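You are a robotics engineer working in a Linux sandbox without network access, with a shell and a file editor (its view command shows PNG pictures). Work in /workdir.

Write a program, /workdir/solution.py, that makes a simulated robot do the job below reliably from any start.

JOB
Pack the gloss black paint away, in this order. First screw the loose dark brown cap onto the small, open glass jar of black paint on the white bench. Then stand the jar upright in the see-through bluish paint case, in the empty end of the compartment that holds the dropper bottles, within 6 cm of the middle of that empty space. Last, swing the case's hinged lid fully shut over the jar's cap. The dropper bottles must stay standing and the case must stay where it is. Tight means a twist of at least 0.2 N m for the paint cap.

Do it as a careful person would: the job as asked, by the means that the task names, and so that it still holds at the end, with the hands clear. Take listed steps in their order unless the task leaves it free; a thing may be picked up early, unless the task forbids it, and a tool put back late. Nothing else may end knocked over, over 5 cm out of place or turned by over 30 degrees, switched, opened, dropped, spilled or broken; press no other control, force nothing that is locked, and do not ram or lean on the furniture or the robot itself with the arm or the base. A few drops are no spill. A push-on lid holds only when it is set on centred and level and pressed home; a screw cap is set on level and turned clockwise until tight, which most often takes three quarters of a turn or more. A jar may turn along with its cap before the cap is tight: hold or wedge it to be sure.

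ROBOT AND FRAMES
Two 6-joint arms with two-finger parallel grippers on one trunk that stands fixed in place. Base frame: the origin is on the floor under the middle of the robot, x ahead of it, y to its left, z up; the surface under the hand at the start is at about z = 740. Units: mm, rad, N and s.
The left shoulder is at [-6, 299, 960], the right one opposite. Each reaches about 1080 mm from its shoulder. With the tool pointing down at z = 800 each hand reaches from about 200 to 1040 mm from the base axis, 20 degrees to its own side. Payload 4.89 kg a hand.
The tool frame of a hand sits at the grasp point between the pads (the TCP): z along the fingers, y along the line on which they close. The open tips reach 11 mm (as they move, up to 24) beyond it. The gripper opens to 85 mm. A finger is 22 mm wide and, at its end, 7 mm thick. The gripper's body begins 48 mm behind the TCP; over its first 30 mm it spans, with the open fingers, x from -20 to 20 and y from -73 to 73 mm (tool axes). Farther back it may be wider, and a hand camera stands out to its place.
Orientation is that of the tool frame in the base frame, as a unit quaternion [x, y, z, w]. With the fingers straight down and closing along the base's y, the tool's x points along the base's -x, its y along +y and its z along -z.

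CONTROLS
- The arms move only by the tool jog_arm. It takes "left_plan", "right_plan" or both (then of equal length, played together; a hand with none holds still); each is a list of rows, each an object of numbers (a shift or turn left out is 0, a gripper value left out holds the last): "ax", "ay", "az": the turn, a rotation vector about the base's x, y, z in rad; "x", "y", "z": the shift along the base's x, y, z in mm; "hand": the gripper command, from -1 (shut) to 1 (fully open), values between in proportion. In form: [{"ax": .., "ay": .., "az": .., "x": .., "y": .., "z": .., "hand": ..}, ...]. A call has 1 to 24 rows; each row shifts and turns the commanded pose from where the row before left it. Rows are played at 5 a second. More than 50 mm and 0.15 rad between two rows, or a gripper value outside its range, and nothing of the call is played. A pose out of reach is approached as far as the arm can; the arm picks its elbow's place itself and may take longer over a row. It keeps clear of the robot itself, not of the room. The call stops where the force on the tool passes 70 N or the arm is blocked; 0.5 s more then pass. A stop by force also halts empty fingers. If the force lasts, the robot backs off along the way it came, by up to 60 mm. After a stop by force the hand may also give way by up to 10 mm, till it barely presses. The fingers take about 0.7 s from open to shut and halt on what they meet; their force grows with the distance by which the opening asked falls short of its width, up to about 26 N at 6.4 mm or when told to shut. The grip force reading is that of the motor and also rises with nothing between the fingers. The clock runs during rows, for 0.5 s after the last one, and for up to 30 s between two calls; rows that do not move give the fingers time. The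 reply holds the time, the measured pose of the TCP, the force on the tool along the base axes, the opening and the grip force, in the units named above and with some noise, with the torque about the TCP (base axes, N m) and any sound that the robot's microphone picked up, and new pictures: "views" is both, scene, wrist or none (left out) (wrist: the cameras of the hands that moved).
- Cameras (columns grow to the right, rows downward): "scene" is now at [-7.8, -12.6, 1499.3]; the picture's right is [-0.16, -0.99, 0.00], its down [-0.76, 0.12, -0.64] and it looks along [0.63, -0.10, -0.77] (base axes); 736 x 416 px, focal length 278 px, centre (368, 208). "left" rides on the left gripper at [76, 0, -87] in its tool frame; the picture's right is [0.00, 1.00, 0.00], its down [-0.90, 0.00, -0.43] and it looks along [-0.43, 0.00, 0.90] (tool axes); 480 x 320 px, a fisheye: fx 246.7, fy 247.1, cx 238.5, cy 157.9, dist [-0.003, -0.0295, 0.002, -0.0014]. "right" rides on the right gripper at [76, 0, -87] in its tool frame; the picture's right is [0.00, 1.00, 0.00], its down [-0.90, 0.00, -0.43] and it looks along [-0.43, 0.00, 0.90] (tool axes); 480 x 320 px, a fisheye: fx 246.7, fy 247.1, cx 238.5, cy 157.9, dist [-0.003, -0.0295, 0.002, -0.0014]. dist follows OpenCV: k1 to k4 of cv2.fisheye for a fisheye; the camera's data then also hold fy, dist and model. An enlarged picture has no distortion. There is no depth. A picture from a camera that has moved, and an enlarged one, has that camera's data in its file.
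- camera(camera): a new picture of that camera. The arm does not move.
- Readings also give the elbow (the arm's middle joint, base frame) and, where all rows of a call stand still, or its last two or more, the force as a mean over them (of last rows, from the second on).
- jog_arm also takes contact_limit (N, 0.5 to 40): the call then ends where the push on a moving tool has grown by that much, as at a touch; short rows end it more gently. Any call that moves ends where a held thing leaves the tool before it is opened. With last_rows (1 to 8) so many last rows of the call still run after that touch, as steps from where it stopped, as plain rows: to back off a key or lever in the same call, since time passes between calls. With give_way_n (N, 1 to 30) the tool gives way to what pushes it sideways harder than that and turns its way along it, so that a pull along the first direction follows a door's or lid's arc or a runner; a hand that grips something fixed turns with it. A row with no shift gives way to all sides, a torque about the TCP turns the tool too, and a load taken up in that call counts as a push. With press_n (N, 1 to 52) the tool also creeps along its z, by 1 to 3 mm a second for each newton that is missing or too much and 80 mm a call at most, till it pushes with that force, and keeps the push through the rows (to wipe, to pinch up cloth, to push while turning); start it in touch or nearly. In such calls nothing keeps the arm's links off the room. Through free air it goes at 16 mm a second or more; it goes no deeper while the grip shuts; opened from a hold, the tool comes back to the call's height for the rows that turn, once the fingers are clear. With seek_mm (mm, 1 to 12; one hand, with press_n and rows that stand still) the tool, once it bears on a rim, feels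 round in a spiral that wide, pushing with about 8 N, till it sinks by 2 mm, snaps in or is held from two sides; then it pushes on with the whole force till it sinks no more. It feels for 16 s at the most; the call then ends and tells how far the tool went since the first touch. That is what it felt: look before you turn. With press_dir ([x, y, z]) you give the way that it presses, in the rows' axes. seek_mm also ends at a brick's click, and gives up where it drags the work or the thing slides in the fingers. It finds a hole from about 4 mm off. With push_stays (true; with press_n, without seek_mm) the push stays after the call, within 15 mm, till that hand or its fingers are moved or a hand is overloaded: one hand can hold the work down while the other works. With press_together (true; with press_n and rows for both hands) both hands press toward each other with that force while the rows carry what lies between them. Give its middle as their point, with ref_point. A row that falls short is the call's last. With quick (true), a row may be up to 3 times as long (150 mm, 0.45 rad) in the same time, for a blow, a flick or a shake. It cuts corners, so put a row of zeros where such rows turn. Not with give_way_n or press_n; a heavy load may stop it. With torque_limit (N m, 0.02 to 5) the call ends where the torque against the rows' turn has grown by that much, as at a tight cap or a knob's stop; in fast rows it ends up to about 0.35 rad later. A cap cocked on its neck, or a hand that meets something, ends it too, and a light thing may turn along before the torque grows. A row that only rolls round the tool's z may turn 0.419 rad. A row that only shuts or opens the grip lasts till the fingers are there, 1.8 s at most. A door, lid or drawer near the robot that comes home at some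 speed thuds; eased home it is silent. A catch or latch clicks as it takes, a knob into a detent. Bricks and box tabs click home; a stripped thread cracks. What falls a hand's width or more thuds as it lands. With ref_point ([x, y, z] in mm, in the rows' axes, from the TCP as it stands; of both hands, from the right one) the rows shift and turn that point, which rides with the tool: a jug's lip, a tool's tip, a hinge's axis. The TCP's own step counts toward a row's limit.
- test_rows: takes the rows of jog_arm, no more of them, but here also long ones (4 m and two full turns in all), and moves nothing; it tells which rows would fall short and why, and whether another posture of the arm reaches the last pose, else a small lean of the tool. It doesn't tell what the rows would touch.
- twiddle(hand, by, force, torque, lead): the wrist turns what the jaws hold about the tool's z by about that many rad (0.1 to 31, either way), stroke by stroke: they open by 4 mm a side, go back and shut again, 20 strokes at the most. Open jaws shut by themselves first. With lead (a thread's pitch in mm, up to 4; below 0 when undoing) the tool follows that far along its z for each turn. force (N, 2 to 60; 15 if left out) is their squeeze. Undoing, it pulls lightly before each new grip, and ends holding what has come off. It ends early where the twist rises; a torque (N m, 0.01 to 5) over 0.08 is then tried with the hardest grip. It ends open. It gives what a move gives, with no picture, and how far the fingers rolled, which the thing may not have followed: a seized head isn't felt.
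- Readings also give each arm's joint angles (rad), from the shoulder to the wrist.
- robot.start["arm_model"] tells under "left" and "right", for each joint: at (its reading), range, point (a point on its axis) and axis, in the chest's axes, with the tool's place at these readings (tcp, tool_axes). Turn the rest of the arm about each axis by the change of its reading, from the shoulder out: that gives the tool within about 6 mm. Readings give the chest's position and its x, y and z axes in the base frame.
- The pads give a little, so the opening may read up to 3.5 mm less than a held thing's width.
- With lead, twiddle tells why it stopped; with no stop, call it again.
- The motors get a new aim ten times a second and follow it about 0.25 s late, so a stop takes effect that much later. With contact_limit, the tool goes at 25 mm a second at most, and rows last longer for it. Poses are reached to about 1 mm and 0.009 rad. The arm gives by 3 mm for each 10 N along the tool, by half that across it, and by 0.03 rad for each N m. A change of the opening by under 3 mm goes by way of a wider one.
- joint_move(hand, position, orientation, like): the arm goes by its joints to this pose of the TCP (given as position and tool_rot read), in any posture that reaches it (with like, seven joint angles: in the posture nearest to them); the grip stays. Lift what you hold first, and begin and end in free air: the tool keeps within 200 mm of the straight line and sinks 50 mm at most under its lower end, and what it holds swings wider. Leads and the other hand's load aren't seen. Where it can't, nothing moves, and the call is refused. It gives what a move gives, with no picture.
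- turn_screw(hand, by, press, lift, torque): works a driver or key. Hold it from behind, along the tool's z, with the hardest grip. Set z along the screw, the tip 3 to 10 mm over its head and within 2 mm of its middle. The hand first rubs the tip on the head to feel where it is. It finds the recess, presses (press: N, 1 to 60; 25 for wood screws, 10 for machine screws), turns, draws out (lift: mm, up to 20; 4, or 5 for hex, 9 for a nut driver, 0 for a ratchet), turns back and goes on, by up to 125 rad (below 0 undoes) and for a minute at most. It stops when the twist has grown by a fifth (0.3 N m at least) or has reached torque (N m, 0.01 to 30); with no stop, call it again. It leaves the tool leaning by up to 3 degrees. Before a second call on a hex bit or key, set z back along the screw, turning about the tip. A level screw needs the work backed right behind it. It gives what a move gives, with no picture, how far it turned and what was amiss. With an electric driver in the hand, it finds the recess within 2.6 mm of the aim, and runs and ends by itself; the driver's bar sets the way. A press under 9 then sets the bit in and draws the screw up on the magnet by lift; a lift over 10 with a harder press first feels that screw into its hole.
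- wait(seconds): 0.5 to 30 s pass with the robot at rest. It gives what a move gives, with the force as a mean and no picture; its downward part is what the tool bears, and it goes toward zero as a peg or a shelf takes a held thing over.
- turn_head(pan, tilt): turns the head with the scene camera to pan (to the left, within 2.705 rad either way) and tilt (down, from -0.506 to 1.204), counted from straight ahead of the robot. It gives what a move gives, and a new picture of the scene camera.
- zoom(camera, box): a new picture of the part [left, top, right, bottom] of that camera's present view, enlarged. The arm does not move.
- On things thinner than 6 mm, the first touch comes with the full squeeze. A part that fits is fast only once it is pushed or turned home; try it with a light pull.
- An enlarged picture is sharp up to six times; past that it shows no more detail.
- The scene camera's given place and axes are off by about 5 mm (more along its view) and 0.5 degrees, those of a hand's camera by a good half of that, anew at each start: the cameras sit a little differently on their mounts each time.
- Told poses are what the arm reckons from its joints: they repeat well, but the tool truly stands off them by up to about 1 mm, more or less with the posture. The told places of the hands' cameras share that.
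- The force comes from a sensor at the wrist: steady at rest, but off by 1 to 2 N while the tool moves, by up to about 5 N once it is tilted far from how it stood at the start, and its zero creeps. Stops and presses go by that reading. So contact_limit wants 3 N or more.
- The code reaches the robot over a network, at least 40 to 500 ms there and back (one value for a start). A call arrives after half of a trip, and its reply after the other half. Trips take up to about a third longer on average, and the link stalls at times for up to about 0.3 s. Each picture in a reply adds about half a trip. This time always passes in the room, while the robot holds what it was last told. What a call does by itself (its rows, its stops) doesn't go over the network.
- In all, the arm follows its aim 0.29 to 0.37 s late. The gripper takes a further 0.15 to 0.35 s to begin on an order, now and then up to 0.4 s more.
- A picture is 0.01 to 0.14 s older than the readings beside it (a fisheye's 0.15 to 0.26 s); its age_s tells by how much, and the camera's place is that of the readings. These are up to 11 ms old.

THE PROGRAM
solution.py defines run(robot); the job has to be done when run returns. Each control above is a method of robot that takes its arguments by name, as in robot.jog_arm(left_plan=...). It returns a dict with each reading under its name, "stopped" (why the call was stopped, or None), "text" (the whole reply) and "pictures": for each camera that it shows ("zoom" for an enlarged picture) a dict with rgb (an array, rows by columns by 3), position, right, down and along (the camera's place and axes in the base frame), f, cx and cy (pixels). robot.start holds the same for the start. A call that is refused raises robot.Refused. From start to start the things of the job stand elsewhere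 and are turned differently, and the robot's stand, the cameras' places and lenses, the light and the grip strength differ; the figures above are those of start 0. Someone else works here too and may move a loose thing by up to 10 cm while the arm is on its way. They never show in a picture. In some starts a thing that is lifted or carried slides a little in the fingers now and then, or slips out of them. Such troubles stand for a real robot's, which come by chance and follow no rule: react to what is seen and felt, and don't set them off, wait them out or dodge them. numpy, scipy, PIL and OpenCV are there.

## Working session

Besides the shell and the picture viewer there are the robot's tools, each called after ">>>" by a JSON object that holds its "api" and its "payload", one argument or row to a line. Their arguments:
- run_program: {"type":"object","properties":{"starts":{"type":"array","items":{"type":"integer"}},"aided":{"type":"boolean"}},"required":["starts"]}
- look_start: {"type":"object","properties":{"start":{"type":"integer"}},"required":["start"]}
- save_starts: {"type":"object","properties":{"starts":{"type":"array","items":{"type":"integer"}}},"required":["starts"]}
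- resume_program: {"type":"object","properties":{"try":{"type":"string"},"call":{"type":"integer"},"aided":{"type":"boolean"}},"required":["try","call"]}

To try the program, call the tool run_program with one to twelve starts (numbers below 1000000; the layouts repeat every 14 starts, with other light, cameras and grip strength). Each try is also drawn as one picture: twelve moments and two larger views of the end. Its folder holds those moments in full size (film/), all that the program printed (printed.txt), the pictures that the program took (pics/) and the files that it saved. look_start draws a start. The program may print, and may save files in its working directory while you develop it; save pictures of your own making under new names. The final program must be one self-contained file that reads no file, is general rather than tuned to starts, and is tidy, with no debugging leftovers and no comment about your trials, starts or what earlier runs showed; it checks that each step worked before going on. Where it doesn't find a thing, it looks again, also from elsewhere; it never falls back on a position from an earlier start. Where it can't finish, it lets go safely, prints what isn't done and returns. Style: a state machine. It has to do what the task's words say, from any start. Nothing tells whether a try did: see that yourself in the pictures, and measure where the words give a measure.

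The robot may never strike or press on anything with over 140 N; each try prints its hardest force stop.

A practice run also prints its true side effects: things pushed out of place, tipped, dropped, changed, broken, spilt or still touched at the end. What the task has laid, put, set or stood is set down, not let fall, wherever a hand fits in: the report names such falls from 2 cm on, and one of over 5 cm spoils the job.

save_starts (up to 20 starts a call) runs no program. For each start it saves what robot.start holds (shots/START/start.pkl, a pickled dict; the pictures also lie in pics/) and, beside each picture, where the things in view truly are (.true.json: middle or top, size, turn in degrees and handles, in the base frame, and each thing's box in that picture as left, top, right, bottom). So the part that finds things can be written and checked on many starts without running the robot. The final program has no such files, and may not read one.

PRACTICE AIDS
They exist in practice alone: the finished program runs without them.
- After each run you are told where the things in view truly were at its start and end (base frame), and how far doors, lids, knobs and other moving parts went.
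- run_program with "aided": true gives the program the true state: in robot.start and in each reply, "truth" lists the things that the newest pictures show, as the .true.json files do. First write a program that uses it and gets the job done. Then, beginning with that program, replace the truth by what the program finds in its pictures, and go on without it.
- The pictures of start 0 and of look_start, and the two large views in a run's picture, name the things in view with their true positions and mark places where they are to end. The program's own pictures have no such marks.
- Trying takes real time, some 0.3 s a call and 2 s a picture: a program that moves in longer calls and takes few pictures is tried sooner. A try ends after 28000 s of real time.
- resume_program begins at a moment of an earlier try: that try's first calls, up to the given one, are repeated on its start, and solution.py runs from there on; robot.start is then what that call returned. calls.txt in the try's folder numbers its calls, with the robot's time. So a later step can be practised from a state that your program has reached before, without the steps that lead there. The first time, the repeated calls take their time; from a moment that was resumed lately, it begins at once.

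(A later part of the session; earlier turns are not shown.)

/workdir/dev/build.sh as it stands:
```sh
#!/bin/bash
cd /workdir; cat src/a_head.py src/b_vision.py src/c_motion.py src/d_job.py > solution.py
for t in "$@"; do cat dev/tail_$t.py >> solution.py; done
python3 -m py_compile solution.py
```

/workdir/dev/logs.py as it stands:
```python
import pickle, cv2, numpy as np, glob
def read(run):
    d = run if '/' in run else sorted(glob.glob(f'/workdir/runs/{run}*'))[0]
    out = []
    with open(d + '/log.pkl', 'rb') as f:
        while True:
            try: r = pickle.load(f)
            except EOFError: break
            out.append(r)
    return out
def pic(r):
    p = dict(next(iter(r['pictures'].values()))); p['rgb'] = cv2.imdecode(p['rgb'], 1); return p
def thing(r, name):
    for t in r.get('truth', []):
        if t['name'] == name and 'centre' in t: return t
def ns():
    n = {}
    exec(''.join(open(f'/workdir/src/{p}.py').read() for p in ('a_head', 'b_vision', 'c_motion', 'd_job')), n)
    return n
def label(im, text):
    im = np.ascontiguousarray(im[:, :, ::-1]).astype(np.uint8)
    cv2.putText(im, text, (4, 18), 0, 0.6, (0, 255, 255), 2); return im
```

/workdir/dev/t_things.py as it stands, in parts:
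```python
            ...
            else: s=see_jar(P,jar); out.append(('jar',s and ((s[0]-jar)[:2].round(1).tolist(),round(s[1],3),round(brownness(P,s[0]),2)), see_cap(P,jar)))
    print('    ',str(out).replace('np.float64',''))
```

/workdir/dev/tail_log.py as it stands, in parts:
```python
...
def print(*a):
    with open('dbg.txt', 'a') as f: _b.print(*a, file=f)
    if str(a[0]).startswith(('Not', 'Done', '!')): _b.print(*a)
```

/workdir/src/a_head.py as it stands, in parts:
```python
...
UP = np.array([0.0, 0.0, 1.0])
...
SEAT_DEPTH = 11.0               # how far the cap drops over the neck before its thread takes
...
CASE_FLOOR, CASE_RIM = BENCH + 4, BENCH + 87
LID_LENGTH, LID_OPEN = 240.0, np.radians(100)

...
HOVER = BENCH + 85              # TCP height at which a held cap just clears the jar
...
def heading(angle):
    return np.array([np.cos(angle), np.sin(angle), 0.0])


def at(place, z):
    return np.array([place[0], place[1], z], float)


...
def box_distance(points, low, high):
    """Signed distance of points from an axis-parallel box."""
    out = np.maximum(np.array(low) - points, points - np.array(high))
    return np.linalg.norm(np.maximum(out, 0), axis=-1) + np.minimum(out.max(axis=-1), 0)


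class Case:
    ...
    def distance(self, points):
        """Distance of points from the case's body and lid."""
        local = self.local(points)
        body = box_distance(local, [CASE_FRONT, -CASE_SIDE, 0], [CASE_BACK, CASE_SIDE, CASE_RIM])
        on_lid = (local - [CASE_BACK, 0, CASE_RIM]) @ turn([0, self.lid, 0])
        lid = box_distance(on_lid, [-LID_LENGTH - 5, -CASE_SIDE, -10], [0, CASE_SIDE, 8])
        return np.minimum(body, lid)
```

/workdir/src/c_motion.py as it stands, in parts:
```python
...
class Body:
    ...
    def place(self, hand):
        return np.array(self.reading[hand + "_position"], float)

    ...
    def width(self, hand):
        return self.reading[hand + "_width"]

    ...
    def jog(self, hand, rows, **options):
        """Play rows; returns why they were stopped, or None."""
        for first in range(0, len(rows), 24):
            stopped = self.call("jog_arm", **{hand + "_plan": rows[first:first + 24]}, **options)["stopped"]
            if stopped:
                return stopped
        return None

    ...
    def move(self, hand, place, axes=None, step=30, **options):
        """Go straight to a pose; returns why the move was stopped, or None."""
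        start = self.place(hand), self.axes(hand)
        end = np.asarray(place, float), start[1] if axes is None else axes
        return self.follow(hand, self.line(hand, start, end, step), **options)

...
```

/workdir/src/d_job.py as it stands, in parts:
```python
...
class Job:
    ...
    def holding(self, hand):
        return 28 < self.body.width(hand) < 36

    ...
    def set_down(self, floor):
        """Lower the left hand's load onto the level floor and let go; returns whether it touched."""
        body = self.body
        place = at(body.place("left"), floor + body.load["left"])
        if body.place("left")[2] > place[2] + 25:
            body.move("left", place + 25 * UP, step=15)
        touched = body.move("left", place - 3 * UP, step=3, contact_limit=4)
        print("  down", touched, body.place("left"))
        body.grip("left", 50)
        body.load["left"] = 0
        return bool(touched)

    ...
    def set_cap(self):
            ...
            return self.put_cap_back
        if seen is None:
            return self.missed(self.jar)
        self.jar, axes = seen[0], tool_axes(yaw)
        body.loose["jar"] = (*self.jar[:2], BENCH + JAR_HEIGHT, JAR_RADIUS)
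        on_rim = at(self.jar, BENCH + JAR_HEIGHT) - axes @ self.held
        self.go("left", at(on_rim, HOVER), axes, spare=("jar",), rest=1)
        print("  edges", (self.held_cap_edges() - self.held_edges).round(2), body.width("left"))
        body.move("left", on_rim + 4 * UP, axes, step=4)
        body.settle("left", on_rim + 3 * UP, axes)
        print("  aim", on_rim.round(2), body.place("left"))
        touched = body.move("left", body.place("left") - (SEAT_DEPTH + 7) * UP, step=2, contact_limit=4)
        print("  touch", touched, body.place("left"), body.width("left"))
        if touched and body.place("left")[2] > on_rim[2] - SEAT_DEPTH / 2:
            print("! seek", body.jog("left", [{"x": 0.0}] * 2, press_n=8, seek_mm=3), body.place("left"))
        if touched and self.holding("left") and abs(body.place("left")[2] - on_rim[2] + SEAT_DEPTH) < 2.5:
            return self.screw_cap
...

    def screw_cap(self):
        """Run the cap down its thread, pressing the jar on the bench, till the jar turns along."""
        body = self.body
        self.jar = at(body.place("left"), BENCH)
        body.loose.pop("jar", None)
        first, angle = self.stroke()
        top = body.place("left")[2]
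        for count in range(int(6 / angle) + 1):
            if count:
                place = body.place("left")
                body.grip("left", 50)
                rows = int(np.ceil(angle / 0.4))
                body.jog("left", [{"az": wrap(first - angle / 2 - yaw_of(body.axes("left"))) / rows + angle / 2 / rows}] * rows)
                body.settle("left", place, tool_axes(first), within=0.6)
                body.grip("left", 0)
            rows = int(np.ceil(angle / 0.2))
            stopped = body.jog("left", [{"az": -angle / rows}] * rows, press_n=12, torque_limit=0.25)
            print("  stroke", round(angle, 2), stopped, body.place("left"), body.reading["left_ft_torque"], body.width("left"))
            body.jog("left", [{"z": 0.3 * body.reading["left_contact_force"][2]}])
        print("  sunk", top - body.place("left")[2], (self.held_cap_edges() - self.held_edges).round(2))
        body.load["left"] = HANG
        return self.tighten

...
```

>>> {"api": "run_program", "payload": {
  "starts": [101,202,303,404,505,606,707,808],
  "aided": true
}}

```text
start 101: the program ran to its end; ended at 157 s after 91 calls; force stops 0; side effects: none; picture: runs/013_start101/film.png
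truly, at the start (base frame, mm): paint jar middle [692.0, 81.0, 763.0], turned 130.0 degrees; paint case top [560.0, -156.0, 744.0], turned 135.0 degrees; paint case lid middle [634.0, -231.0, 948.0], turned to 100.0 degrees (shut 0.0, open 100.0)
truly, at the end (base frame, mm): paint jar middle [655.0, -64.0, 767.0], turned 31.0 degrees; paint case top [560.0, -156.0, 744.0], turned 135.0 degrees; paint case lid middle [531.0, -128.0, 826.0], turned to -0.0 degrees (shut 0.0, open 100.0); dropper bottle middle [501.0, -118.0, 784.0], turned 135.0 degrees; dropper bottle middle [482.0, -137.0, 784.0], turned 135.0 degrees; dropper bottle middle [539.0, -80.0, 784.0], turned 135.0 degrees; paint case middle [534.0, -131.0, 784.0], turned 135.0 degrees; dropper bottle middle [463.0, -156.0, 784.0], turned 135.0 degrees; dropper bottle middle [558.0, -61.0, 784.0], turned 135.0 degrees; dropper bottle middle [520.0, -137.0, 784.0], turned 135.0 degrees; dropper bottle middle [501.0, -156.0, 784.0], turned 135.0 degrees; dropper bottle middle [558.0, -99.0, 784.0], turned 135.0 degrees; dropper bottle middle [482.0, -175.0, 784.0], turned 135.0 degrees; dropper bottle middle [577.0, -80.0, 784.0], turned 135.0 degrees; dropper bottle middle [539.0, -156.0, 784.0], turned 135.0 degrees; dropper bottle middle [558.0, -137.0, 784.0], turned 135.0 degrees
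truly, parts that move: paint case lid turns from 0 (shut) to 100 (open) degrees: 100 at the start, -0 to 100 on the way, -0 at the end; airbrush trigger slides from 0 (shut) to 4 (open) mm: -0 at the start, -0 to -0 on the way, -0 at the end; pressure knob turns from 0 (shut) to 240 (open) degrees: 120 at the start, 120 to 120 on the way, 120 at the end
! seek stopped in row 2 (left hand): it sank and bears again, or is held from two sides; the commanded pose is now the measured one [689.   81.2 802.4]
Done: the capped jar stands in the shut case.

start 202: the program ran to its end; ended at 176 s after 110 calls; force stops 0; side effects: none; picture: runs/013_start202/film.png
truly, at the start (base frame, mm): paint jar middle [448.0, 554.0, 763.0], turned 15.0 degrees; paint case lid middle [561.0, 285.0, 948.0], turned to 100.0 degrees (shut 0.0, open 100.0); dropper bottle middle [388.0, 110.0, 784.0], turned -180.0 degrees; dropper bottle middle [441.0, 110.0, 784.0], turned -180.0 degrees; dropper bottle middle [388.0, 137.0, 784.0], turned -180.0 degrees; dropper bottle middle [468.0, 110.0, 784.0], turned -180.0 degrees; dropper bottle middle [441.0, 137.0, 784.0], turned -180.0 degrees; dropper bottle middle [388.0, 163.0, 784.0], turned -180.0 degrees; dropper bottle middle [468.0, 137.0, 784.0], turned -180.0 degrees; dropper bottle middle [415.0, 163.0, 784.0], turned -180.0 degrees; dropper bottle middle [495.0, 110.0, 784.0], turned -180.0 degrees; dropper bottle middle [441.0, 163.0, 784.0], turned -180.0 degrees
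truly, at the end (base frame, mm): paint jar middle [460.0, 416.0, 767.0], turned -83.0 degrees; paint case top [456.0, 285.0, 744.0], turned 180.0 degrees; paint case lid middle [417.0, 285.0, 826.0], turned to -0.0 degrees (shut 0.0, open 100.0); dropper bottle middle [388.0, 244.0, 784.0], turned -180.0 degrees; dropper bottle middle [388.0, 217.0, 784.0], turned -180.0 degrees; dropper bottle middle [388.0, 271.0, 784.0], turned -180.0 degrees; dropper bottle middle [414.0, 244.0, 784.0], turned -180.0 degrees; dropper bottle middle [414.0, 217.0, 784.0], turned -180.0 degrees; dropper bottle middle [388.0, 163.0, 784.0], turned -180.0 degrees; paint case middle [421.0, 285.0, 784.0], turned 180.0 degrees; dropper bottle middle [414.0, 271.0, 784.0], turned -180.0 degrees; dropper bottle middle [415.0, 190.0, 784.0], turned -180.0 degrees; dropper bottle middle [388.0, 324.0, 784.0], turned -180.0 degrees; dropper bottle middle [388.0, 137.0, 784.0], turned -180.0 degrees; dropper bottle middle [415.0, 163.0, 784.0], turned -180.0 degrees; dropper bottle middle [441.0, 217.0, 784.0], turned -180.0 degrees
truly, parts that move: paint case lid turns from 0 (shut) to 100 (open) degrees: 100 at the start, -0 to 100 on the way, -0 at the end; airbrush trigger slides from 0 (shut) to 4 (open) mm: -0 at the start, -0 to -0 on the way, -0 at the end; pressure knob turns from 0 (shut) to 240 (open) degrees: 120 at the start, 120 to 120 on the way, 120 at the end
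! slid [4.1 5. ]
Done: the capped jar stands in the shut case.

start 303: the program ran to its end; ended at 153 s after 89 calls; force stops 0; side effects: none; picture: runs/013_start303/film.png
truly, at the start (base frame, mm): paint jar middle [409.0, 694.0, 763.0], turned 178.0 degrees; paint case lid middle [561.0, 285.0, 948.0], turned to 100.0 degrees (shut 0.0, open 100.0)
truly, at the end (base frame, mm): paint jar middle [459.0, 424.0, 767.0], turned 78.0 degrees; paint case top [456.0, 285.0, 744.0], turned 180.0 degrees; paint case lid middle [417.0, 285.0, 826.0], turned to -0.0 degrees (shut 0.0, open 100.0); dropper bottle middle [388.0, 244.0, 784.0], turned -180.0 degrees; dropper bottle middle [388.0, 217.0, 784.0], turned -180.0 degrees; dropper bottle middle [388.0, 271.0, 784.0], turned -180.0 degrees; dropper bottle middle [414.0, 244.0, 784.0], turned -180.0 degrees; paint case middle [421.0, 285.0, 784.0], turned 180.0 degrees; dropper bottle middle [414.0, 217.0, 784.0], turned -180.0 degrees; dropper bottle middle [388.0, 163.0, 784.0], turned -180.0 degrees; dropper bottle middle [414.0, 271.0, 784.0], turned -180.0 degrees; dropper bottle middle [415.0, 190.0, 784.0], turned -180.0 degrees; dropper bottle middle [388.0, 324.0, 784.0], turned -180.0 degrees; dropper bottle middle [415.0, 163.0, 784.0], turned -180.0 degrees; dropper bottle middle [388.0, 137.0, 784.0], turned -180.0 degrees; dropper bottle middle [441.0, 217.0, 784.0], turned -180.0 degrees
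truly, parts that move: paint case lid turns from 0 (shut) to 100 (open) degrees: 100 at the start, -0 to 100 on the way, -0 at the end; airbrush trigger slides from 0 (shut) to 4 (open) mm: -0 at the start, -0 to -0 on the way, -0 at the end; pressure knob turns from 0 (shut) to 240 (open) degrees: 120 at the start, 120 to 120 on the way, 120 at the end
Done: the capped jar stands in the shut case.

start 404: the program ran to its end; ended at 212 s after 106 calls; force stops 0; side effects: none; picture: runs/013_start404/film.png
truly, at the start (base frame, mm): paint jar middle [709.0, 33.0, 763.0], turned -76.0 degrees; paint case top [560.0, -156.0, 744.0], turned 135.0 degrees; paint case lid middle [634.0, -231.0, 948.0], turned to 100.0 degrees (shut 0.0, open 100.0)
truly, at the end (base frame, mm): paint jar middle [655.0, -65.0, 767.0], turned 4.0 degrees; paint case top [560.0, -156.0, 744.0], turned 135.0 degrees; paint case lid middle [531.0, -128.0, 826.0], turned to -0.0 degrees (shut 0.0, open 100.0); dropper bottle middle [501.0, -118.0, 784.0], turned 135.0 degrees; dropper bottle middle [482.0, -137.0, 784.0], turned 135.0 degrees; dropper bottle middle [539.0, -80.0, 784.0], turned 135.0 degrees; paint case middle [534.0, -131.0, 784.0], turned 135.0 degrees; dropper bottle middle [463.0, -156.0, 784.0], turned 135.0 degrees; dropper bottle middle [520.0, -137.0, 784.0], turned 135.0 degrees; dropper bottle middle [558.0, -61.0, 784.0], turned 135.0 degrees; dropper bottle middle [501.0, -156.0, 784.0], turned 135.0 degrees; dropper bottle middle [558.0, -99.0, 784.0], turned 135.0 degrees; dropper bottle middle [482.0, -175.0, 784.0], turned 135.0 degrees; dropper bottle middle [577.0, -80.0, 784.0], turned 135.0 degrees; dropper bottle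 middle [539.0, -156.0, 784.0], turned 135.0 degrees; dropper bottle middle [558.0, -137.0, 784.0], turned 135.0 degrees
truly, parts that move: paint case lid turns from 0 (shut) to 100 (open) degrees: 100 at the start, -0 to 100 on the way, -0 at the end; airbrush trigger slides from 0 (shut) to 4 (open) mm: -0 at the start, -0 to -0 on the way, -0 at the end
! seek None [709.9  33.8 803. ]
Done: the capped jar stands in the shut case.

start 505: the program ran to its end; ended at 167 s after 91 calls; force stops 0; side effects: none; picture: runs/013_start505/film.png
truly, at the start (base frame, mm): paint jar middle [946.0, 215.0, 763.0], turned -148.0 degrees; paint case top [560.0, -156.0, 744.0], turned 135.0 degrees; paint case lid middle [634.0, -231.0, 948.0], turned to 100.0 degrees (shut 0.0, open 100.0)
truly, at the end (base frame, mm): paint jar middle [654.0, -65.0, 767.0], turned 111.0 degrees; paint case top [560.0, -156.0, 744.0], turned 135.0 degrees; paint case lid middle [531.0, -128.0, 826.0], turned to -0.0 degrees (shut 0.0, open 100.0); dropper bottle middle [501.0, -118.0, 784.0], turned 135.0 degrees; dropper bottle middle [482.0, -137.0, 784.0], turned 135.0 degrees; dropper bottle middle [539.0, -80.0, 784.0], turned 135.0 degrees; paint case middle [534.0, -131.0, 784.0], turned 135.0 degrees; dropper bottle middle [463.0, -156.0, 784.0], turned 135.0 degrees; dropper bottle middle [558.0, -61.0, 784.0], turned 135.0 degrees; dropper bottle middle [520.0, -137.0, 784.0], turned 135.0 degrees; dropper bottle middle [501.0, -156.0, 784.0], turned 135.0 degrees; dropper bottle middle [558.0, -99.0, 784.0], turned 135.0 degrees; dropper bottle middle [482.0, -175.0, 784.0], turned 135.0 degrees; dropper bottle middle [577.0, -80.0,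 784.0], turned 135.0 degrees; dropper bottle middle [539.0, -156.0, 784.0], turned 135.0 degrees; dropper bottle middle [558.0, -137.0, 784.0], turned 135.0 degrees
truly, parts that move: paint case lid turns from 0 (shut) to 100 (open) degrees: 100 at the start, -0 to 100 on the way, -0 at the end; airbrush trigger slides from 0 (shut) to 4 (open) mm: -0 at the start, -0 to -0 on the way, -0 at the end; pressure knob turns from 0 (shut) to 240 (open) degrees: 120 at the start, 120 to 120 on the way, 120 at the end; compressor switch turns from -14 (shut) to 14 (open) degrees: -14 at the start, -14 to -14 on the way, -14 at the end
Done: the capped jar stands in the shut case.

start 606: the program ran to its end; ended at 150 s after 81 calls; force stops 0; side effects: none; picture: runs/013_start606/film.png
truly, at the start (base frame, mm): paint jar middle [380.0, 732.0, 763.0], turned 118.0 degrees; paint case lid middle [611.0, 235.0, 948.0], turned to 100.0 degrees (shut 0.0, open 100.0)
truly, at the end (base frame, mm): paint jar middle [508.0, 367.0, 767.0], turned 19.0 degrees; paint case top [506.0, 235.0, 744.0], turned 180.0 degrees; paint case lid middle [467.0, 235.0, 826.0], turned to -0.0 degrees (shut 0.0, open 100.0); dropper bottle middle [438.0, 221.0, 784.0], turned -180.0 degrees; dropper bottle middle [438.0, 274.0, 784.0], turned -180.0 degrees; dropper bottle middle [438.0, 194.0, 784.0], turned -180.0 degrees; paint case middle [471.0, 235.0, 784.0], turned 180.0 degrees; dropper bottle middle [438.0, 301.0, 784.0], turned -180.0 degrees; dropper bottle middle [438.0, 167.0, 784.0], turned -180.0 degrees; dropper bottle middle [464.0, 221.0, 784.0], turned -180.0 degrees; dropper bottle middle [464.0, 274.0, 784.0], turned -180.0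 degrees; dropper bottle middle [464.0, 194.0, 784.0], turned -180.0 degrees; dropper bottle middle [464.0, 301.0, 784.0], turned -180.0 degrees; dropper bottle middle [464.0, 167.0, 784.0], turned -180.0 degrees; dropper bottle middle [491.0, 247.0, 784.0], turned -180.0 degrees; dropper bottle middle [491.0, 221.0, 784.0], turned -180.0 degrees
truly, parts that move: paint case lid turns from 0 (shut) to 100 (open) degrees: 100 at the start, -0 to 100 on the way, -0 at the end; airbrush trigger slides from 0 (shut) to 4 (open) mm: -0 at the start, -0 to -0 on the way, -0 at the end; pressure knob turns from 0 (shut) to 240 (open) degrees: 120 at the start, 120 to 120 on the way, 120 at the end
Done: the capped jar stands in the shut case.

start 707: the program ran to its end; ended at 156 s after 87 calls; force stops 0; side effects: none; picture: runs/013_start707/film.png
truly, at the start (base frame, mm): paint jar middle [378.0, 614.0, 763.0], turned 149.0 degrees; paint case lid middle [561.0, 285.0, 948.0], turned to 100.0 degrees (shut 0.0, open 100.0); dropper bottle middle [388.0, 110.0, 784.0], turned -180.0 degrees; dropper bottle middle [388.0, 137.0, 784.0], turned -180.0 degrees; dropper bottle middle [441.0, 110.0, 784.0], turned -180.0 degrees; dropper bottle middle [441.0, 137.0, 784.0], turned -180.0 degrees; dropper bottle middle [468.0, 110.0, 784.0], turned -180.0 degrees; dropper bottle middle [388.0, 163.0, 784.0], turned -180.0 degrees; dropper bottle middle [415.0, 163.0, 784.0], turned -180.0 degrees; dropper bottle middle [468.0, 137.0, 784.0], turned -180.0 degrees; dropper bottle middle [441.0, 163.0, 784.0], turned -180.0 degrees; dropper bottle middle [495.0, 110.0, 784.0], turned -180.0 degrees; dropper bottle middle [414.0, 190.0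, 784.0], turned -180.0 degrees; dropper bottle middle [468.0, 163.0, 784.0], turned -180.0 degrees; dropper bottle middle [441.0, 190.0, 784.0], turned -180.0 degrees; dropper bottle middle [522.0, 110.0, 784.0], turned -180.0 degrees
truly, at the end (base frame, mm): paint jar middle [460.0, 417.0, 767.0], turned 49.0 degrees; paint case top [456.0, 285.0, 744.0], turned 180.0 degrees; paint case lid middle [417.0, 285.0, 826.0], turned to -0.0 degrees (shut 0.0, open 100.0); dropper bottle middle [388.0, 244.0, 784.0], turned -180.0 degrees; dropper bottle middle [388.0, 217.0, 784.0], turned -180.0 degrees; dropper bottle middle [388.0, 271.0, 784.0], turned -180.0 degrees; dropper bottle middle [414.0, 244.0, 784.0], turned -180.0 degrees; dropper bottle middle [414.0, 217.0, 784.0], turned -180.0 degrees; dropper bottle middle [388.0, 163.0, 784.0], turned -180.0 degrees; dropper bottle middle [414.0, 271.0, 784.0], turned -180.0 degrees; paint case middle [421.0, 285.0, 784.0], turned 180.0 degrees; dropper bottle middle [414.0, 190.0, 784.0], turned -180.0 degrees; dropper bottle middle [388.0, 324.0, 784.0], turned -180.0 degrees; dropper bottle middle [415.0, 163.0, 784.0], turned -180.0 degrees; dropper bottle middle [388.0, 137.0, 784.0], turned -180.0 degrees; dropper bottle middle [441.0, 217.0, 784.0], turned -180.0 degrees
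truly, parts that move: paint case lid turns from 0 (shut) to 100 (open) degrees: 100 at the start, -0 to 100 on the way, -0 at the end; airbrush trigger slides from 0 (shut) to 4 (open) mm: -0 at the start, -0 to -0 on the way, -0 at the end; pressure knob turns from 0 (shut) to 240 (open) degrees: 120 at the start, 120 to 120 on the way, 120 at the end
Done: the capped jar stands in the shut case.

start 808: the program ran to its end; ended at 152 s after 82 calls; force stops 0; side effects: none; picture: runs/013_start808/film.png
truly, at the start (base frame, mm): paint jar middle [345.0, 822.0, 763.0], turned 75.0 degrees; paint case lid middle [561.0, 285.0, 948.0], turned to 100.0 degrees (shut 0.0, open 100.0); dropper bottle middle [388.0, 110.0, 784.0], turned -180.0 degrees
truly, at the end (base frame, mm): paint jar middle [458.0, 417.0, 767.0], turned -25.0 degrees; paint case top [456.0, 285.0, 744.0], turned 180.0 degrees; paint case lid middle [417.0, 285.0, 826.0], turned to -0.0 degrees (shut 0.0, open 100.0); dropper bottle middle [388.0, 244.0, 784.0], turned -180.0 degrees; dropper bottle middle [388.0, 217.0, 784.0], turned -180.0 degrees; dropper bottle middle [388.0, 271.0, 784.0], turned -180.0 degrees; dropper bottle middle [414.0, 244.0, 784.0], turned -180.0 degrees; dropper bottle middle [414.0, 217.0, 784.0], turned -180.0 degrees; paint case middle [421.0, 285.0, 784.0], turned 180.0 degrees; dropper bottle middle [388.0, 163.0, 784.0], turned -180.0 degrees; dropper bottle middle [414.0, 271.0, 784.0], turned -180.0 degrees; dropper bottle middle [414.0, 190.0, 784.0], turned -180.0 degrees; dropper bottle middle [388.0, 324.0, 784.0], turned -180.0 degrees; dropper bottle middle [415.0, 163.0, 784.0], turned -180.0 degrees; dropper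 bottle middle [388.0, 137.0, 784.0], turned -180.0 degrees; dropper bottle middle [441.0, 217.0, 784.0], turned -180.0 degrees
truly, parts that move: paint case lid turns from 0 (shut) to 100 (open) degrees: 100 at the start, -0 to 100 on the way, -0 at the end; airbrush trigger slides from 0 (shut) to 4 (open) mm: -0 at the start, -0 to -0 on the way, -0 at the end; pressure knob turns from 0 (shut) to 240 (open) degrees: 120 at the start, 120 to 120 on the way, 120 at the end
Done: the capped jar stands in the shut case.
```

```bash
cd /workdir && cat > dev/track.py <<'E'
import sys; sys.path.insert(0,'/workdir/dev')
from logs import *
for run in sys.argv[1:]:
    last={}; print('==',run)
    for r in read(run):
        for name in ('paint jar','paint cap'):
            t=thing(r,name)
            if t:
                key=(tuple(t['centre']),t.get('tilt'))
                if last.get(name)!=key:
                    print('  ',r['n'],r['reading']['time'],'/'.join(r['chain'][1:3]),name[6:],t['centre'],'tilt',t.get('tilt'),'tcp',r['reading']['left_position'],r['reading']['left_width'])
                last[name]=key
E
for s in 101 202 404; do echo "== $s"; sed 's/stopped in row.*as the tool got//; s/np.float64//' runs/013_start$s/dbg.txt | sed -n '/measure_jar/,/stand_jar/p' | cut -c1-150; done; python3 dev/track.py 013_start202
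```

```text
== 101
measure_jar 15.0
  shift [ 2.16 -1.51  0.51]
  rim 1.0 0.94 1.0 -3.4
  jar [691.37  81.27 770.49] case [ 559.6 -158.8    0. ] -0.788
take_cap 21.9
  cap (array([890.38302972, 184.24019748, 756.        ]), (1.0027289920267863))
  at [890.6 184.  766.7] 32.8
  edges [173.2 238.4]
set_cap 39.5
  jar (array([691.35277906,  81.01022607, 771.        ]), (0.9998048995755209)) edges [ 0.3 -0.1] 32.8
  edges [-24.   0.] 32.8
  aim [691.34  81.   813.7 ] [691.2  81.5 817. ]
  touch  [692.   81.5 813. ] 32.8
! seek stopped in row 2 (left hand): it sank and bears again, or is held from two sides; the commanded pose is now the measured one [689.   81.2 802.4
screw_cap 57.4
  stroke 3.14 None [691.   80.8 800.3] [0.07, 0.12, 0.01] 32.8
  stroke 3.14 None [691.   80.8 798.8] [0.1, 0.07, 0.04] 32.8
  sunk 3.5 [-9.8  0. ]
tighten 74.2
  edges [-9.9  0.1] 32.8
  edges [-9.9  0.7] 32.8
  hold 33.1
  twist 0.33 0.27 [0.11, -0.15, -0.29] 32.8 33.1
stand_jar 106.4
== 202
measure_jar 15.2
  shift [-1.88 -2.11  3.04]
  rim 1.0 0.94 1.0 -3.7
  jar [448.14 553.62 767.96] case [459.4 280.6   0. ] -0.006
take_cap 22.0
  cap (array([449.98970886, 759.80940253, 756.        ]), (1.0029591088903087))
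  at [449.5 759.4 766.8] 32.7
  edges [168.7 236.8]
set_cap 39.7
  jar (array([448.00160522, 553.94576929, 771.        ]), (0.9981299850342884)) edges [4.1 5. ] 32.7
! slid [4.1 5. ]
put_cap_back 41.9
  down None [449.7 760.3 763.9]
take_cap 51.9
  cap (array([449.62826658, 760.91183456, 756.        ]), (1.002413295851115))
  at [449.8 760.7 766.6] 32.7
  edges [168.6 236.8]
set_cap 68.1
  jar (array([448.01178087, 553.96040487, 771.        ]), (0.9978555466636613)) edges [0.4 0. ] 32.7
  edges [0.8 0. ] 32.7
  aim [448.01 553.75 813.6 ] [448.2 553.7 816.4]
  touch  [448.5 553.7 802.6] 32.7
screw_cap 77.3
  stroke 3.14 None [448.6 554.8 800.4] [-0.21, -0.09, 0.05] 32.7
  stroke 3.14 None [449.2 555.3 799.7] [-0.1, -0.22, 0.04] 32.7
  sunk 2.800000000000068 [-10.5  -1.2]
tighten 95.0
  edges [-10.7  -1.1] 32.7
  edges [-10.8  -5.5] 32.7
  hold 33.3
  twist 0.32 0.32 [0.1, -0.12, -0.37] 32.7 33.3
stand_jar 129.7
== 404
measure_jar 16.1
  shift [ 0.58 -2.18 -5.09]
  rim 1.0 0.94 1.0 -3.5
  jar [707.59  31.62 776.08] case [ 559.6 -159.7    0. ] -0.785
take_cap 24.0
  cap (array([890.23002744, 183.19823976, 756.        ]), (1.0042728182302472))
  at [890.2 182.9 766.9] 32.8
  edges [166.  229.6]
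set_cap 42.4
  jar (array([707.76699898,  31.87014207, 771.        ]), (1.0002580389827844)) edges [0.4 0. ] 32.8
  edges [0.2 0. ] 32.8
  aim [707.74  31.57 813.9 ] [707.2  31.4 817.1]
  touch  [707.7  31.2 813.7] 32.8
! seek None [709.9  33.8 803. ]
screw_cap 75.7
  stroke 1.4 None [710.2  33.6 801.8] [0.03, 0.1, 0.03] 32.8
  stroke 1.4 None [710.6  33.5 801. ] [0.09, 0.06, 0.03] 32.8
  stroke 1.4 None [711.   33.3 799.4] [0.0, 0.1, 0.03] 33.2
  stroke 1.4 None [712.4  32.7 799.1] [-0.06, -0.01, 0.05] 32.8
  stroke 1.4 None [712.8  33.1 799.5] [0.06, 0.14, 0.05] 32.8
  sunk 3.3999999999999773 [-9.1 -0.5]
tighten 122.3
  edges [-9.3 -0.3] 32.8
  edges [-9.3  7.7] 32.8
  hold 33.2
  twist 0.3 0.25 [0.13, 0.01, -0.11] 32.8 33.2
stand_jar 159.5
== 013_start202
   1 2.9 find_case/go jar [448.0, 554.0, 763.0] tilt 0 tcp [394.0, 508.2, 1228.1] 85.1
   5 15.2 survey cap [450.0, 760.0, 748.0] tilt 0 tcp [395.8, 683.3, 1019.7] 85.1
   24 37.9 take_cap cap [449.0, 760.0, 749.0] tilt 0 tcp [449.5, 759.4, 766.8] 32.7
   26 39.7 take_cap cap [450.0, 761.0, 807.0] tilt 0 tcp [450.3, 760.3, 825.4] 32.7
   27 41.9 set_cap/look_down cap [449.0, 630.0, 810.0] tilt 0 tcp [448.8, 629.4, 824.9] 32.7
   31 44.1 put_cap_back/go cap [449.0, 761.0, 811.0] tilt 1 tcp [449.3, 760.4, 825.3] 32.7
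   32 45.6 put_cap_back/set_down cap [449.0, 760.0, 777.0] tilt 1 tcp [449.3, 759.8, 791.1] 32.7
   33 48.6 put_cap_back/set_down cap [450.0, 761.0, 749.0] tilt 1 tcp [449.7, 760.3, 763.9] 32.7
   34 49.9 put_cap_back/set_down cap [450.0, 761.0, 748.0] tilt 0 tcp [449.8, 760.4, 762.8] 50.5
   47 66.3 take_cap cap [450.0, 761.0, 749.0] tilt 0 tcp [449.8, 760.7, 766.6] 32.7
   49 68.1 take_cap cap [450.0, 761.0, 807.0] tilt 0 tcp [450.2, 761.0, 825.2] 32.7
   50 70.3 set_cap/look_down cap [448.0, 630.0, 807.0] tilt 0 tcp [448.1, 629.8, 824.5] 32.7
   54 72.3 set_cap/go cap [448.0, 554.0, 807.0] tilt 0 tcp [448.1, 553.6, 824.4] 32.7
   56 73.8 set_cap cap [448.0, 554.0, 801.0] tilt 0 tcp [448.3, 553.8, 818.7] 32.7
   57 74.7 set_cap cap [448.0, 554.0, 798.0] tilt 0 tcp [448.2, 553.7, 816.4] 32.7
   58 77.3 set_cap cap [448.0, 554.0, 785.0] tilt 0 tcp [448.5, 553.7, 802.6] 32.7
   59 81.2 screw_cap cap [448.0, 554.0, 782.0] tilt 0 tcp [448.6, 554.8, 800.4] 32.7
   60 82.2 screw_cap cap [448.0, 554.0, 783.0] tilt 0 tcp [448.3, 554.6, 800.5] 32.7
   66 94.1 screw_cap jar [449.0, 556.0, 763.0] tilt 0 tcp [449.2, 555.3, 799.7] 32.7
   66 94.1 screw_cap cap [449.0, 556.0, 782.0] tilt 0 tcp [449.2, 555.3, 799.7] 32.7
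   67 95.0 screw_cap jar [449.0, 555.0, 763.0] tilt 0 tcp [448.9, 555.0, 799.8] 32.7
   67 95.0 screw_cap cap [449.0, 555.0, 782.0] tilt 0 tcp [448.9, 555.0, 799.8] 32.7
   70 101.6 tighten/go jar [448.0, 555.0, 763.0] tilt 0 tcp [448.7, 554.7, 799.9] 32.7
   70 101.6 tighten/go cap [448.0, 555.0, 782.0] tilt 0 tcp [448.7, 554.7, 799.9] 32.7
   71 103.0 tighten jar [448.0, 555.0, 774.0] tilt 0 tcp [448.3, 554.4, 810.6] 32.7
   71 103.0 tighten cap [448.0, 555.0, 792.0] tilt 0 tcp [448.3, 554.4, 810.6] 32.7
   72 104.5 tighten/go jar [446.0, 560.0, 775.0] tilt 1 tcp [446.7, 559.8, 811.5] 32.7
   72 104.5 tighten/go cap [446.0, 560.0, 793.0] tilt 1 tcp [446.7, 559.8, 811.5] 32.7
   74 106.6 tighten jar [446.0, 560.0, 897.0] tilt 1 tcp [446.0, 559.9, 933.9] 32.7
   74 106.6 tighten cap [446.0, 560.0, 916.0] tilt 1 tcp [446.0, 559.9, 933.9] 32.7
   75 108.9 tighten jar [444.0, 415.0, 896.0] tilt 0 tcp [444.5, 414.8, 932.9] 32.7
   75 108.9 tighten cap [444.0, 415.0, 915.0] tilt 0 tcp [444.5, 414.8, 932.9] 32.7
   82 116.3 tighten cap [445.0, 415.0, 914.0] tilt 0 tcp [444.6, 415.1, 932.7] 32.7
   83 118.1 tighten cap [444.0, 415.0, 915.0] tilt 0 tcp [444.5, 415.1, 932.8] 32.7
   84 119.8 tighten cap [445.0, 415.0, 914.0] tilt 0 tcp [444.7, 415.0, 932.6] 32.7
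   86 123.3 tighten jar [445.0, 415.0, 896.0] tilt 0 tcp [444.7, 414.9, 933.0] 32.7
   86 123.3 tighten cap [445.0, 415.0, 915.0] tilt 0 tcp [444.7, 414.9, 933.0] 32.7
   87 125.0 tighten jar [444.0, 415.0, 896.0] tilt 0 tcp [444.6, 414.9, 933.0] 32.7
   88 126.8 tighten jar [445.0, 415.0, 896.0] tilt 0 tcp [444.9, 414.7, 932.5] 32.7
   88 126.8 tighten cap [445.0, 415.0, 914.0] tilt 0 tcp [444.9, 414.7, 932.5] 32.7
   89 128.1 tighten jar [445.0, 414.0, 896.0] tilt 0 tcp [445.0, 414.2, 932.6] 32.7
   89 128.1 tighten cap [445.0, 414.0, 914.0] tilt 0 tcp [445.0, 414.2, 932.6] 32.7
   91 131.7 stand_jar jar [460.0, 416.0, 896.0] tilt 1 tcp [460.3, 415.0, 932.8] 32.7
   91 131.7 stand_jar cap [460.0, 415.0, 915.0] tilt 1 tcp [460.3, 415.0, 932.8] 32.7
   92 134.0 stand_jar/set_down jar [460.0, 416.0, 792.0] tilt 1 tcp [460.2, 415.1, 829.0] 32.7
   92 134.0 stand_jar/set_down cap [460.0, 415.0, 811.0] tilt 1 tcp [460.2, 415.1, 829.0] 32.7
   93 136.9 stand_jar/set_down jar [460.0, 416.0, 767.0] tilt 0 tcp [460.2, 415.1, 803.7] 32.7
   93 136.9 stand_jar/set_down cap [460.0, 416.0, 786.0] tilt 1 tcp [460.2, 415.1, 803.7] 32.7
   94 138.2 stand_jar/set_down cap [460.0, 416.0, 786.0] tilt 0 tcp [460.2, 415.1, 803.7] 50.5
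```

```bash
cd /workdir && python3 - <<'E'
import sys; sys.path.insert(0,'/workdir/dev')
from logs import *
import os
np.set_printoptions(linewidth=220,suppress=True,precision=2)
for run in sorted(os.listdir('runs')):
    if run<'011': continue
    L=read(run); jar=None
    for k,r in enumerate(L):
        jar=thing(r,'paint jar') or jar
        if 'set_cap' in r['chain'] and r['arguments'].get('contact_limit'):
            a,b=L[k-1]['reading'],r['reading']
            F=np.array(b['left_contact_force'])-a['left_contact_force']; T=np.array(b['left_ft_torque'])-a['left_ft_torque']
            # contact point r (z=-26.5): T = r x F
            z=-0.0265
            p=np.array([(z*F[0]-T[1])/F[2],(T[0]+z*F[1])/F[2]])*1000
            nxt=L[k+1]
            print(run,'z',b['left_position'][2],'F',F,'T',T,'contact',p.round(1),'jar-tcp',(np.array(jar['centre'])-b['left_position'])[:2].round(1),'drift',(np.array(b['left_position'])-a['left_position'])[:2], 'SEEK' if 'seek_mm' in nxt['arguments'] else '')
E
```

```text
011_start0 z 802.1 F [0.2 0.  0.2] T [-0.02  0.02 -0.01] contact [-126.5 -100. ] jar-tcp [-0.6 -0.2] drift [0.3 0.5] 
011_start1 z 802.5 F [0.2 0.  1.6] T [0.   0.04 0.  ] contact [-28.3   0. ] jar-tcp [0.3 0.5] drift [0.1 0.3] 
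011_start13 z 801.9 F [-0.4  0.1  0.3] T [-0.01 -0.06 -0.01] contact [235.3 -42.2] jar-tcp [0.2 0. ] drift [0.  0.3] 
011_start2 z 813.0 F [0.1 0.2 1.2] T [-0.04  0.03  0.  ] contact [-27.2 -37.8] jar-tcp [-1.6  4.1] drift [0.3 0.2] SEEK
011_start4 z 813.0 F [0. 0. 1.] T [ 0.02 -0.03  0.  ] contact [30. 20.] jar-tcp [-1.4 -0.3] drift [-0.1 -0.2] SEEK
011_start5 z 802.6 F [ 0.2 -0.9  1.6] T [ 0.1  -0.02 -0.01] contact [ 9.2 77.4] jar-tcp [0.7 3. ] drift [-0.4 -0.1] 
011_start6 z 813.1 F [0.8 0.4 0.1] T [-0.03  0.08  0.03] contact [-1012.  -406.] jar-tcp [-2.2  3.8] drift [-0.6  0.4] SEEK
011_start8 z 813.4 F [ 0.4 -0.1  0.6] T [0.   0.05 0.  ] contact [-101.     4.4] jar-tcp [-4.3  0. ] drift [-0.2  0.1] SEEK
012_start16 z 802.8 F [0.  0.2 0.7] T [-0.05  0.01  0.01] contact [-14.3 -79. ] jar-tcp [-0.8 -0.9] drift [ 0.8 -0.2] 
012_start20 z 802.0 F [-0.4  0.3  0.8] T [-0.05 -0.06 -0.01] contact [ 88.3 -72.4] jar-tcp [-0.4 -0.5] drift [0. 0.] 
012_start22 z 802.8 F [-0.3  0.1  1.2] T [-0.01 -0.06  0.02] contact [ 56.6 -10.5] jar-tcp [ 0.2 -0.4] drift [0.2 0.5] 
013_start101 z 813.0 F [0.  0.4 1. ] T [-0.04 -0.02  0.01] contact [ 20.  -50.6] jar-tcp [ 0.  -0.5] drift [0.8 0. ] SEEK
013_start202 z 802.6 F [0.3 0.2 0.7] T [-0.03 -0.05 -0.02] contact [ 60.1 -50.4] jar-tcp [-0.5  0.3] drift [0.3 0. ] 
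013_start303 z 801.7 F [ 0.3 -0.4  1. ] T [0.08 0.   0.01] contact [-7.9 90.6] jar-tcp [0.6 0. ] drift [-0.5  0.3] 
013_start404 z 813.7 F [-0.4  0.1  0.6] T [-0.05 -0.06  0.01] contact [117.7 -87.8] jar-tcp [1.3 1.8] drift [ 0.5 -0.2] SEEK
013_start505 z 802.6 F [-0.2  0.   1.6] T [ 0.02 -0.05  0.01] contact [34.6 12.5] jar-tcp [-0.4 -0.7] drift [0.1 0. ] 
013_start606 z 803.2 F [-0.1  0.   0.4] T [-0.02 -0.01  0.01] contact [ 31.6 -50. ] jar-tcp [ 0.4 -0.4] drift [0.3 0.1] 
013_start707 z 802.4 F [0.  0.2 0.8] T [-0.02 -0.01 -0.01] contact [ 12.5 -31.6] jar-tcp [-0.1  1. ] drift [ 0.6 -0.6] 
013_start808 z 802.0 F [ 0.  -0.1  0.8] T [0.   0.01 0.  ] contact [-12.5   3.3] jar-tcp [ 0.9 -1. ] drift [-0.1  0.3] 
```

```bash
cd /workdir && python3 - <<'E'
s=open('src/a_head.py').read()
s=s.replace('''LID_LENGTH, LID_OPEN''','''POCKET = (-74.0, 80.0), (80.0, 186.0)           # u and v of the empty end, between walls and bottles
LID_LENGTH, LID_OPEN''',1)
s=s.replace('''        """Distance of points from the case's body and lid."""''','''        """Distance of points from the case's lid and from its body, which is solid but for the empty end."""''')
s=s.replace('''        on_lid = (local''','''        low, high = np.transpose(POCKET + ((0, 2 * CASE_RIM),))
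        body = np.maximum(body, -box_distance(local, low, high))
        on_lid = (local''')
open('src/a_head.py','w').write(s)

s=open('src/d_job.py').read()
a=s.index('        body.move("left", on_rim + 4 * UP, axes, step=4)'); b=s.index('    def screw_cap')
s=s[:a]+'''        body.move("left", on_rim + 8 * UP, axes, step=4)
        for offset in [np.zeros(3)] + [1.1 * heading(yaw + n * np.pi / 2) for n in (0, 2, 1, 3)]:
            for height in (6, 4, 2):
                body.move("left", at(on_rim + offset, on_rim[2] + height), axes)
                print("    err", (body.place("left") - on_rim - offset).round(2))
            touched = body.move("left", body.place("left") - (SEAT_DEPTH + 6) * UP, step=2, contact_limit=4)
            depth = on_rim[2] - body.place("left")[2]
            print("  touch", bool(touched), (body.place("left") - on_rim).round(2), body.width("left"))
            if not touched or abs(depth) > 2.5:
                break
            print("! peck")
            body.move("left", body.place("left") + 8 * UP, step=4)
        else:
            body.move("left", at(on_rim, on_rim[2] + 1), axes, step=4)
            print("! seek", body.jog("left", [{"x": 0.0}] * 2, press_n=8, seek_mm=3), body.place("left"))
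            depth = on_rim[2] - body.place("left")[2]
        if touched and self.holding("left") and abs(depth - SEAT_DEPTH) < 2.5:
            return self.screw_cap
        print("! not seated")
        body.move("left", at(body.place("left"), HOVER), step=8)
        return self.set_cap

'''+s[b:]
s=s.replace('place - 3 * UP, step=3, contact_limit=4','place - 8 * UP, step=3, contact_limit=4')
open('src/d_job.py','w').write(s)
E
dev/build.sh log
```

```text
(no output)
```

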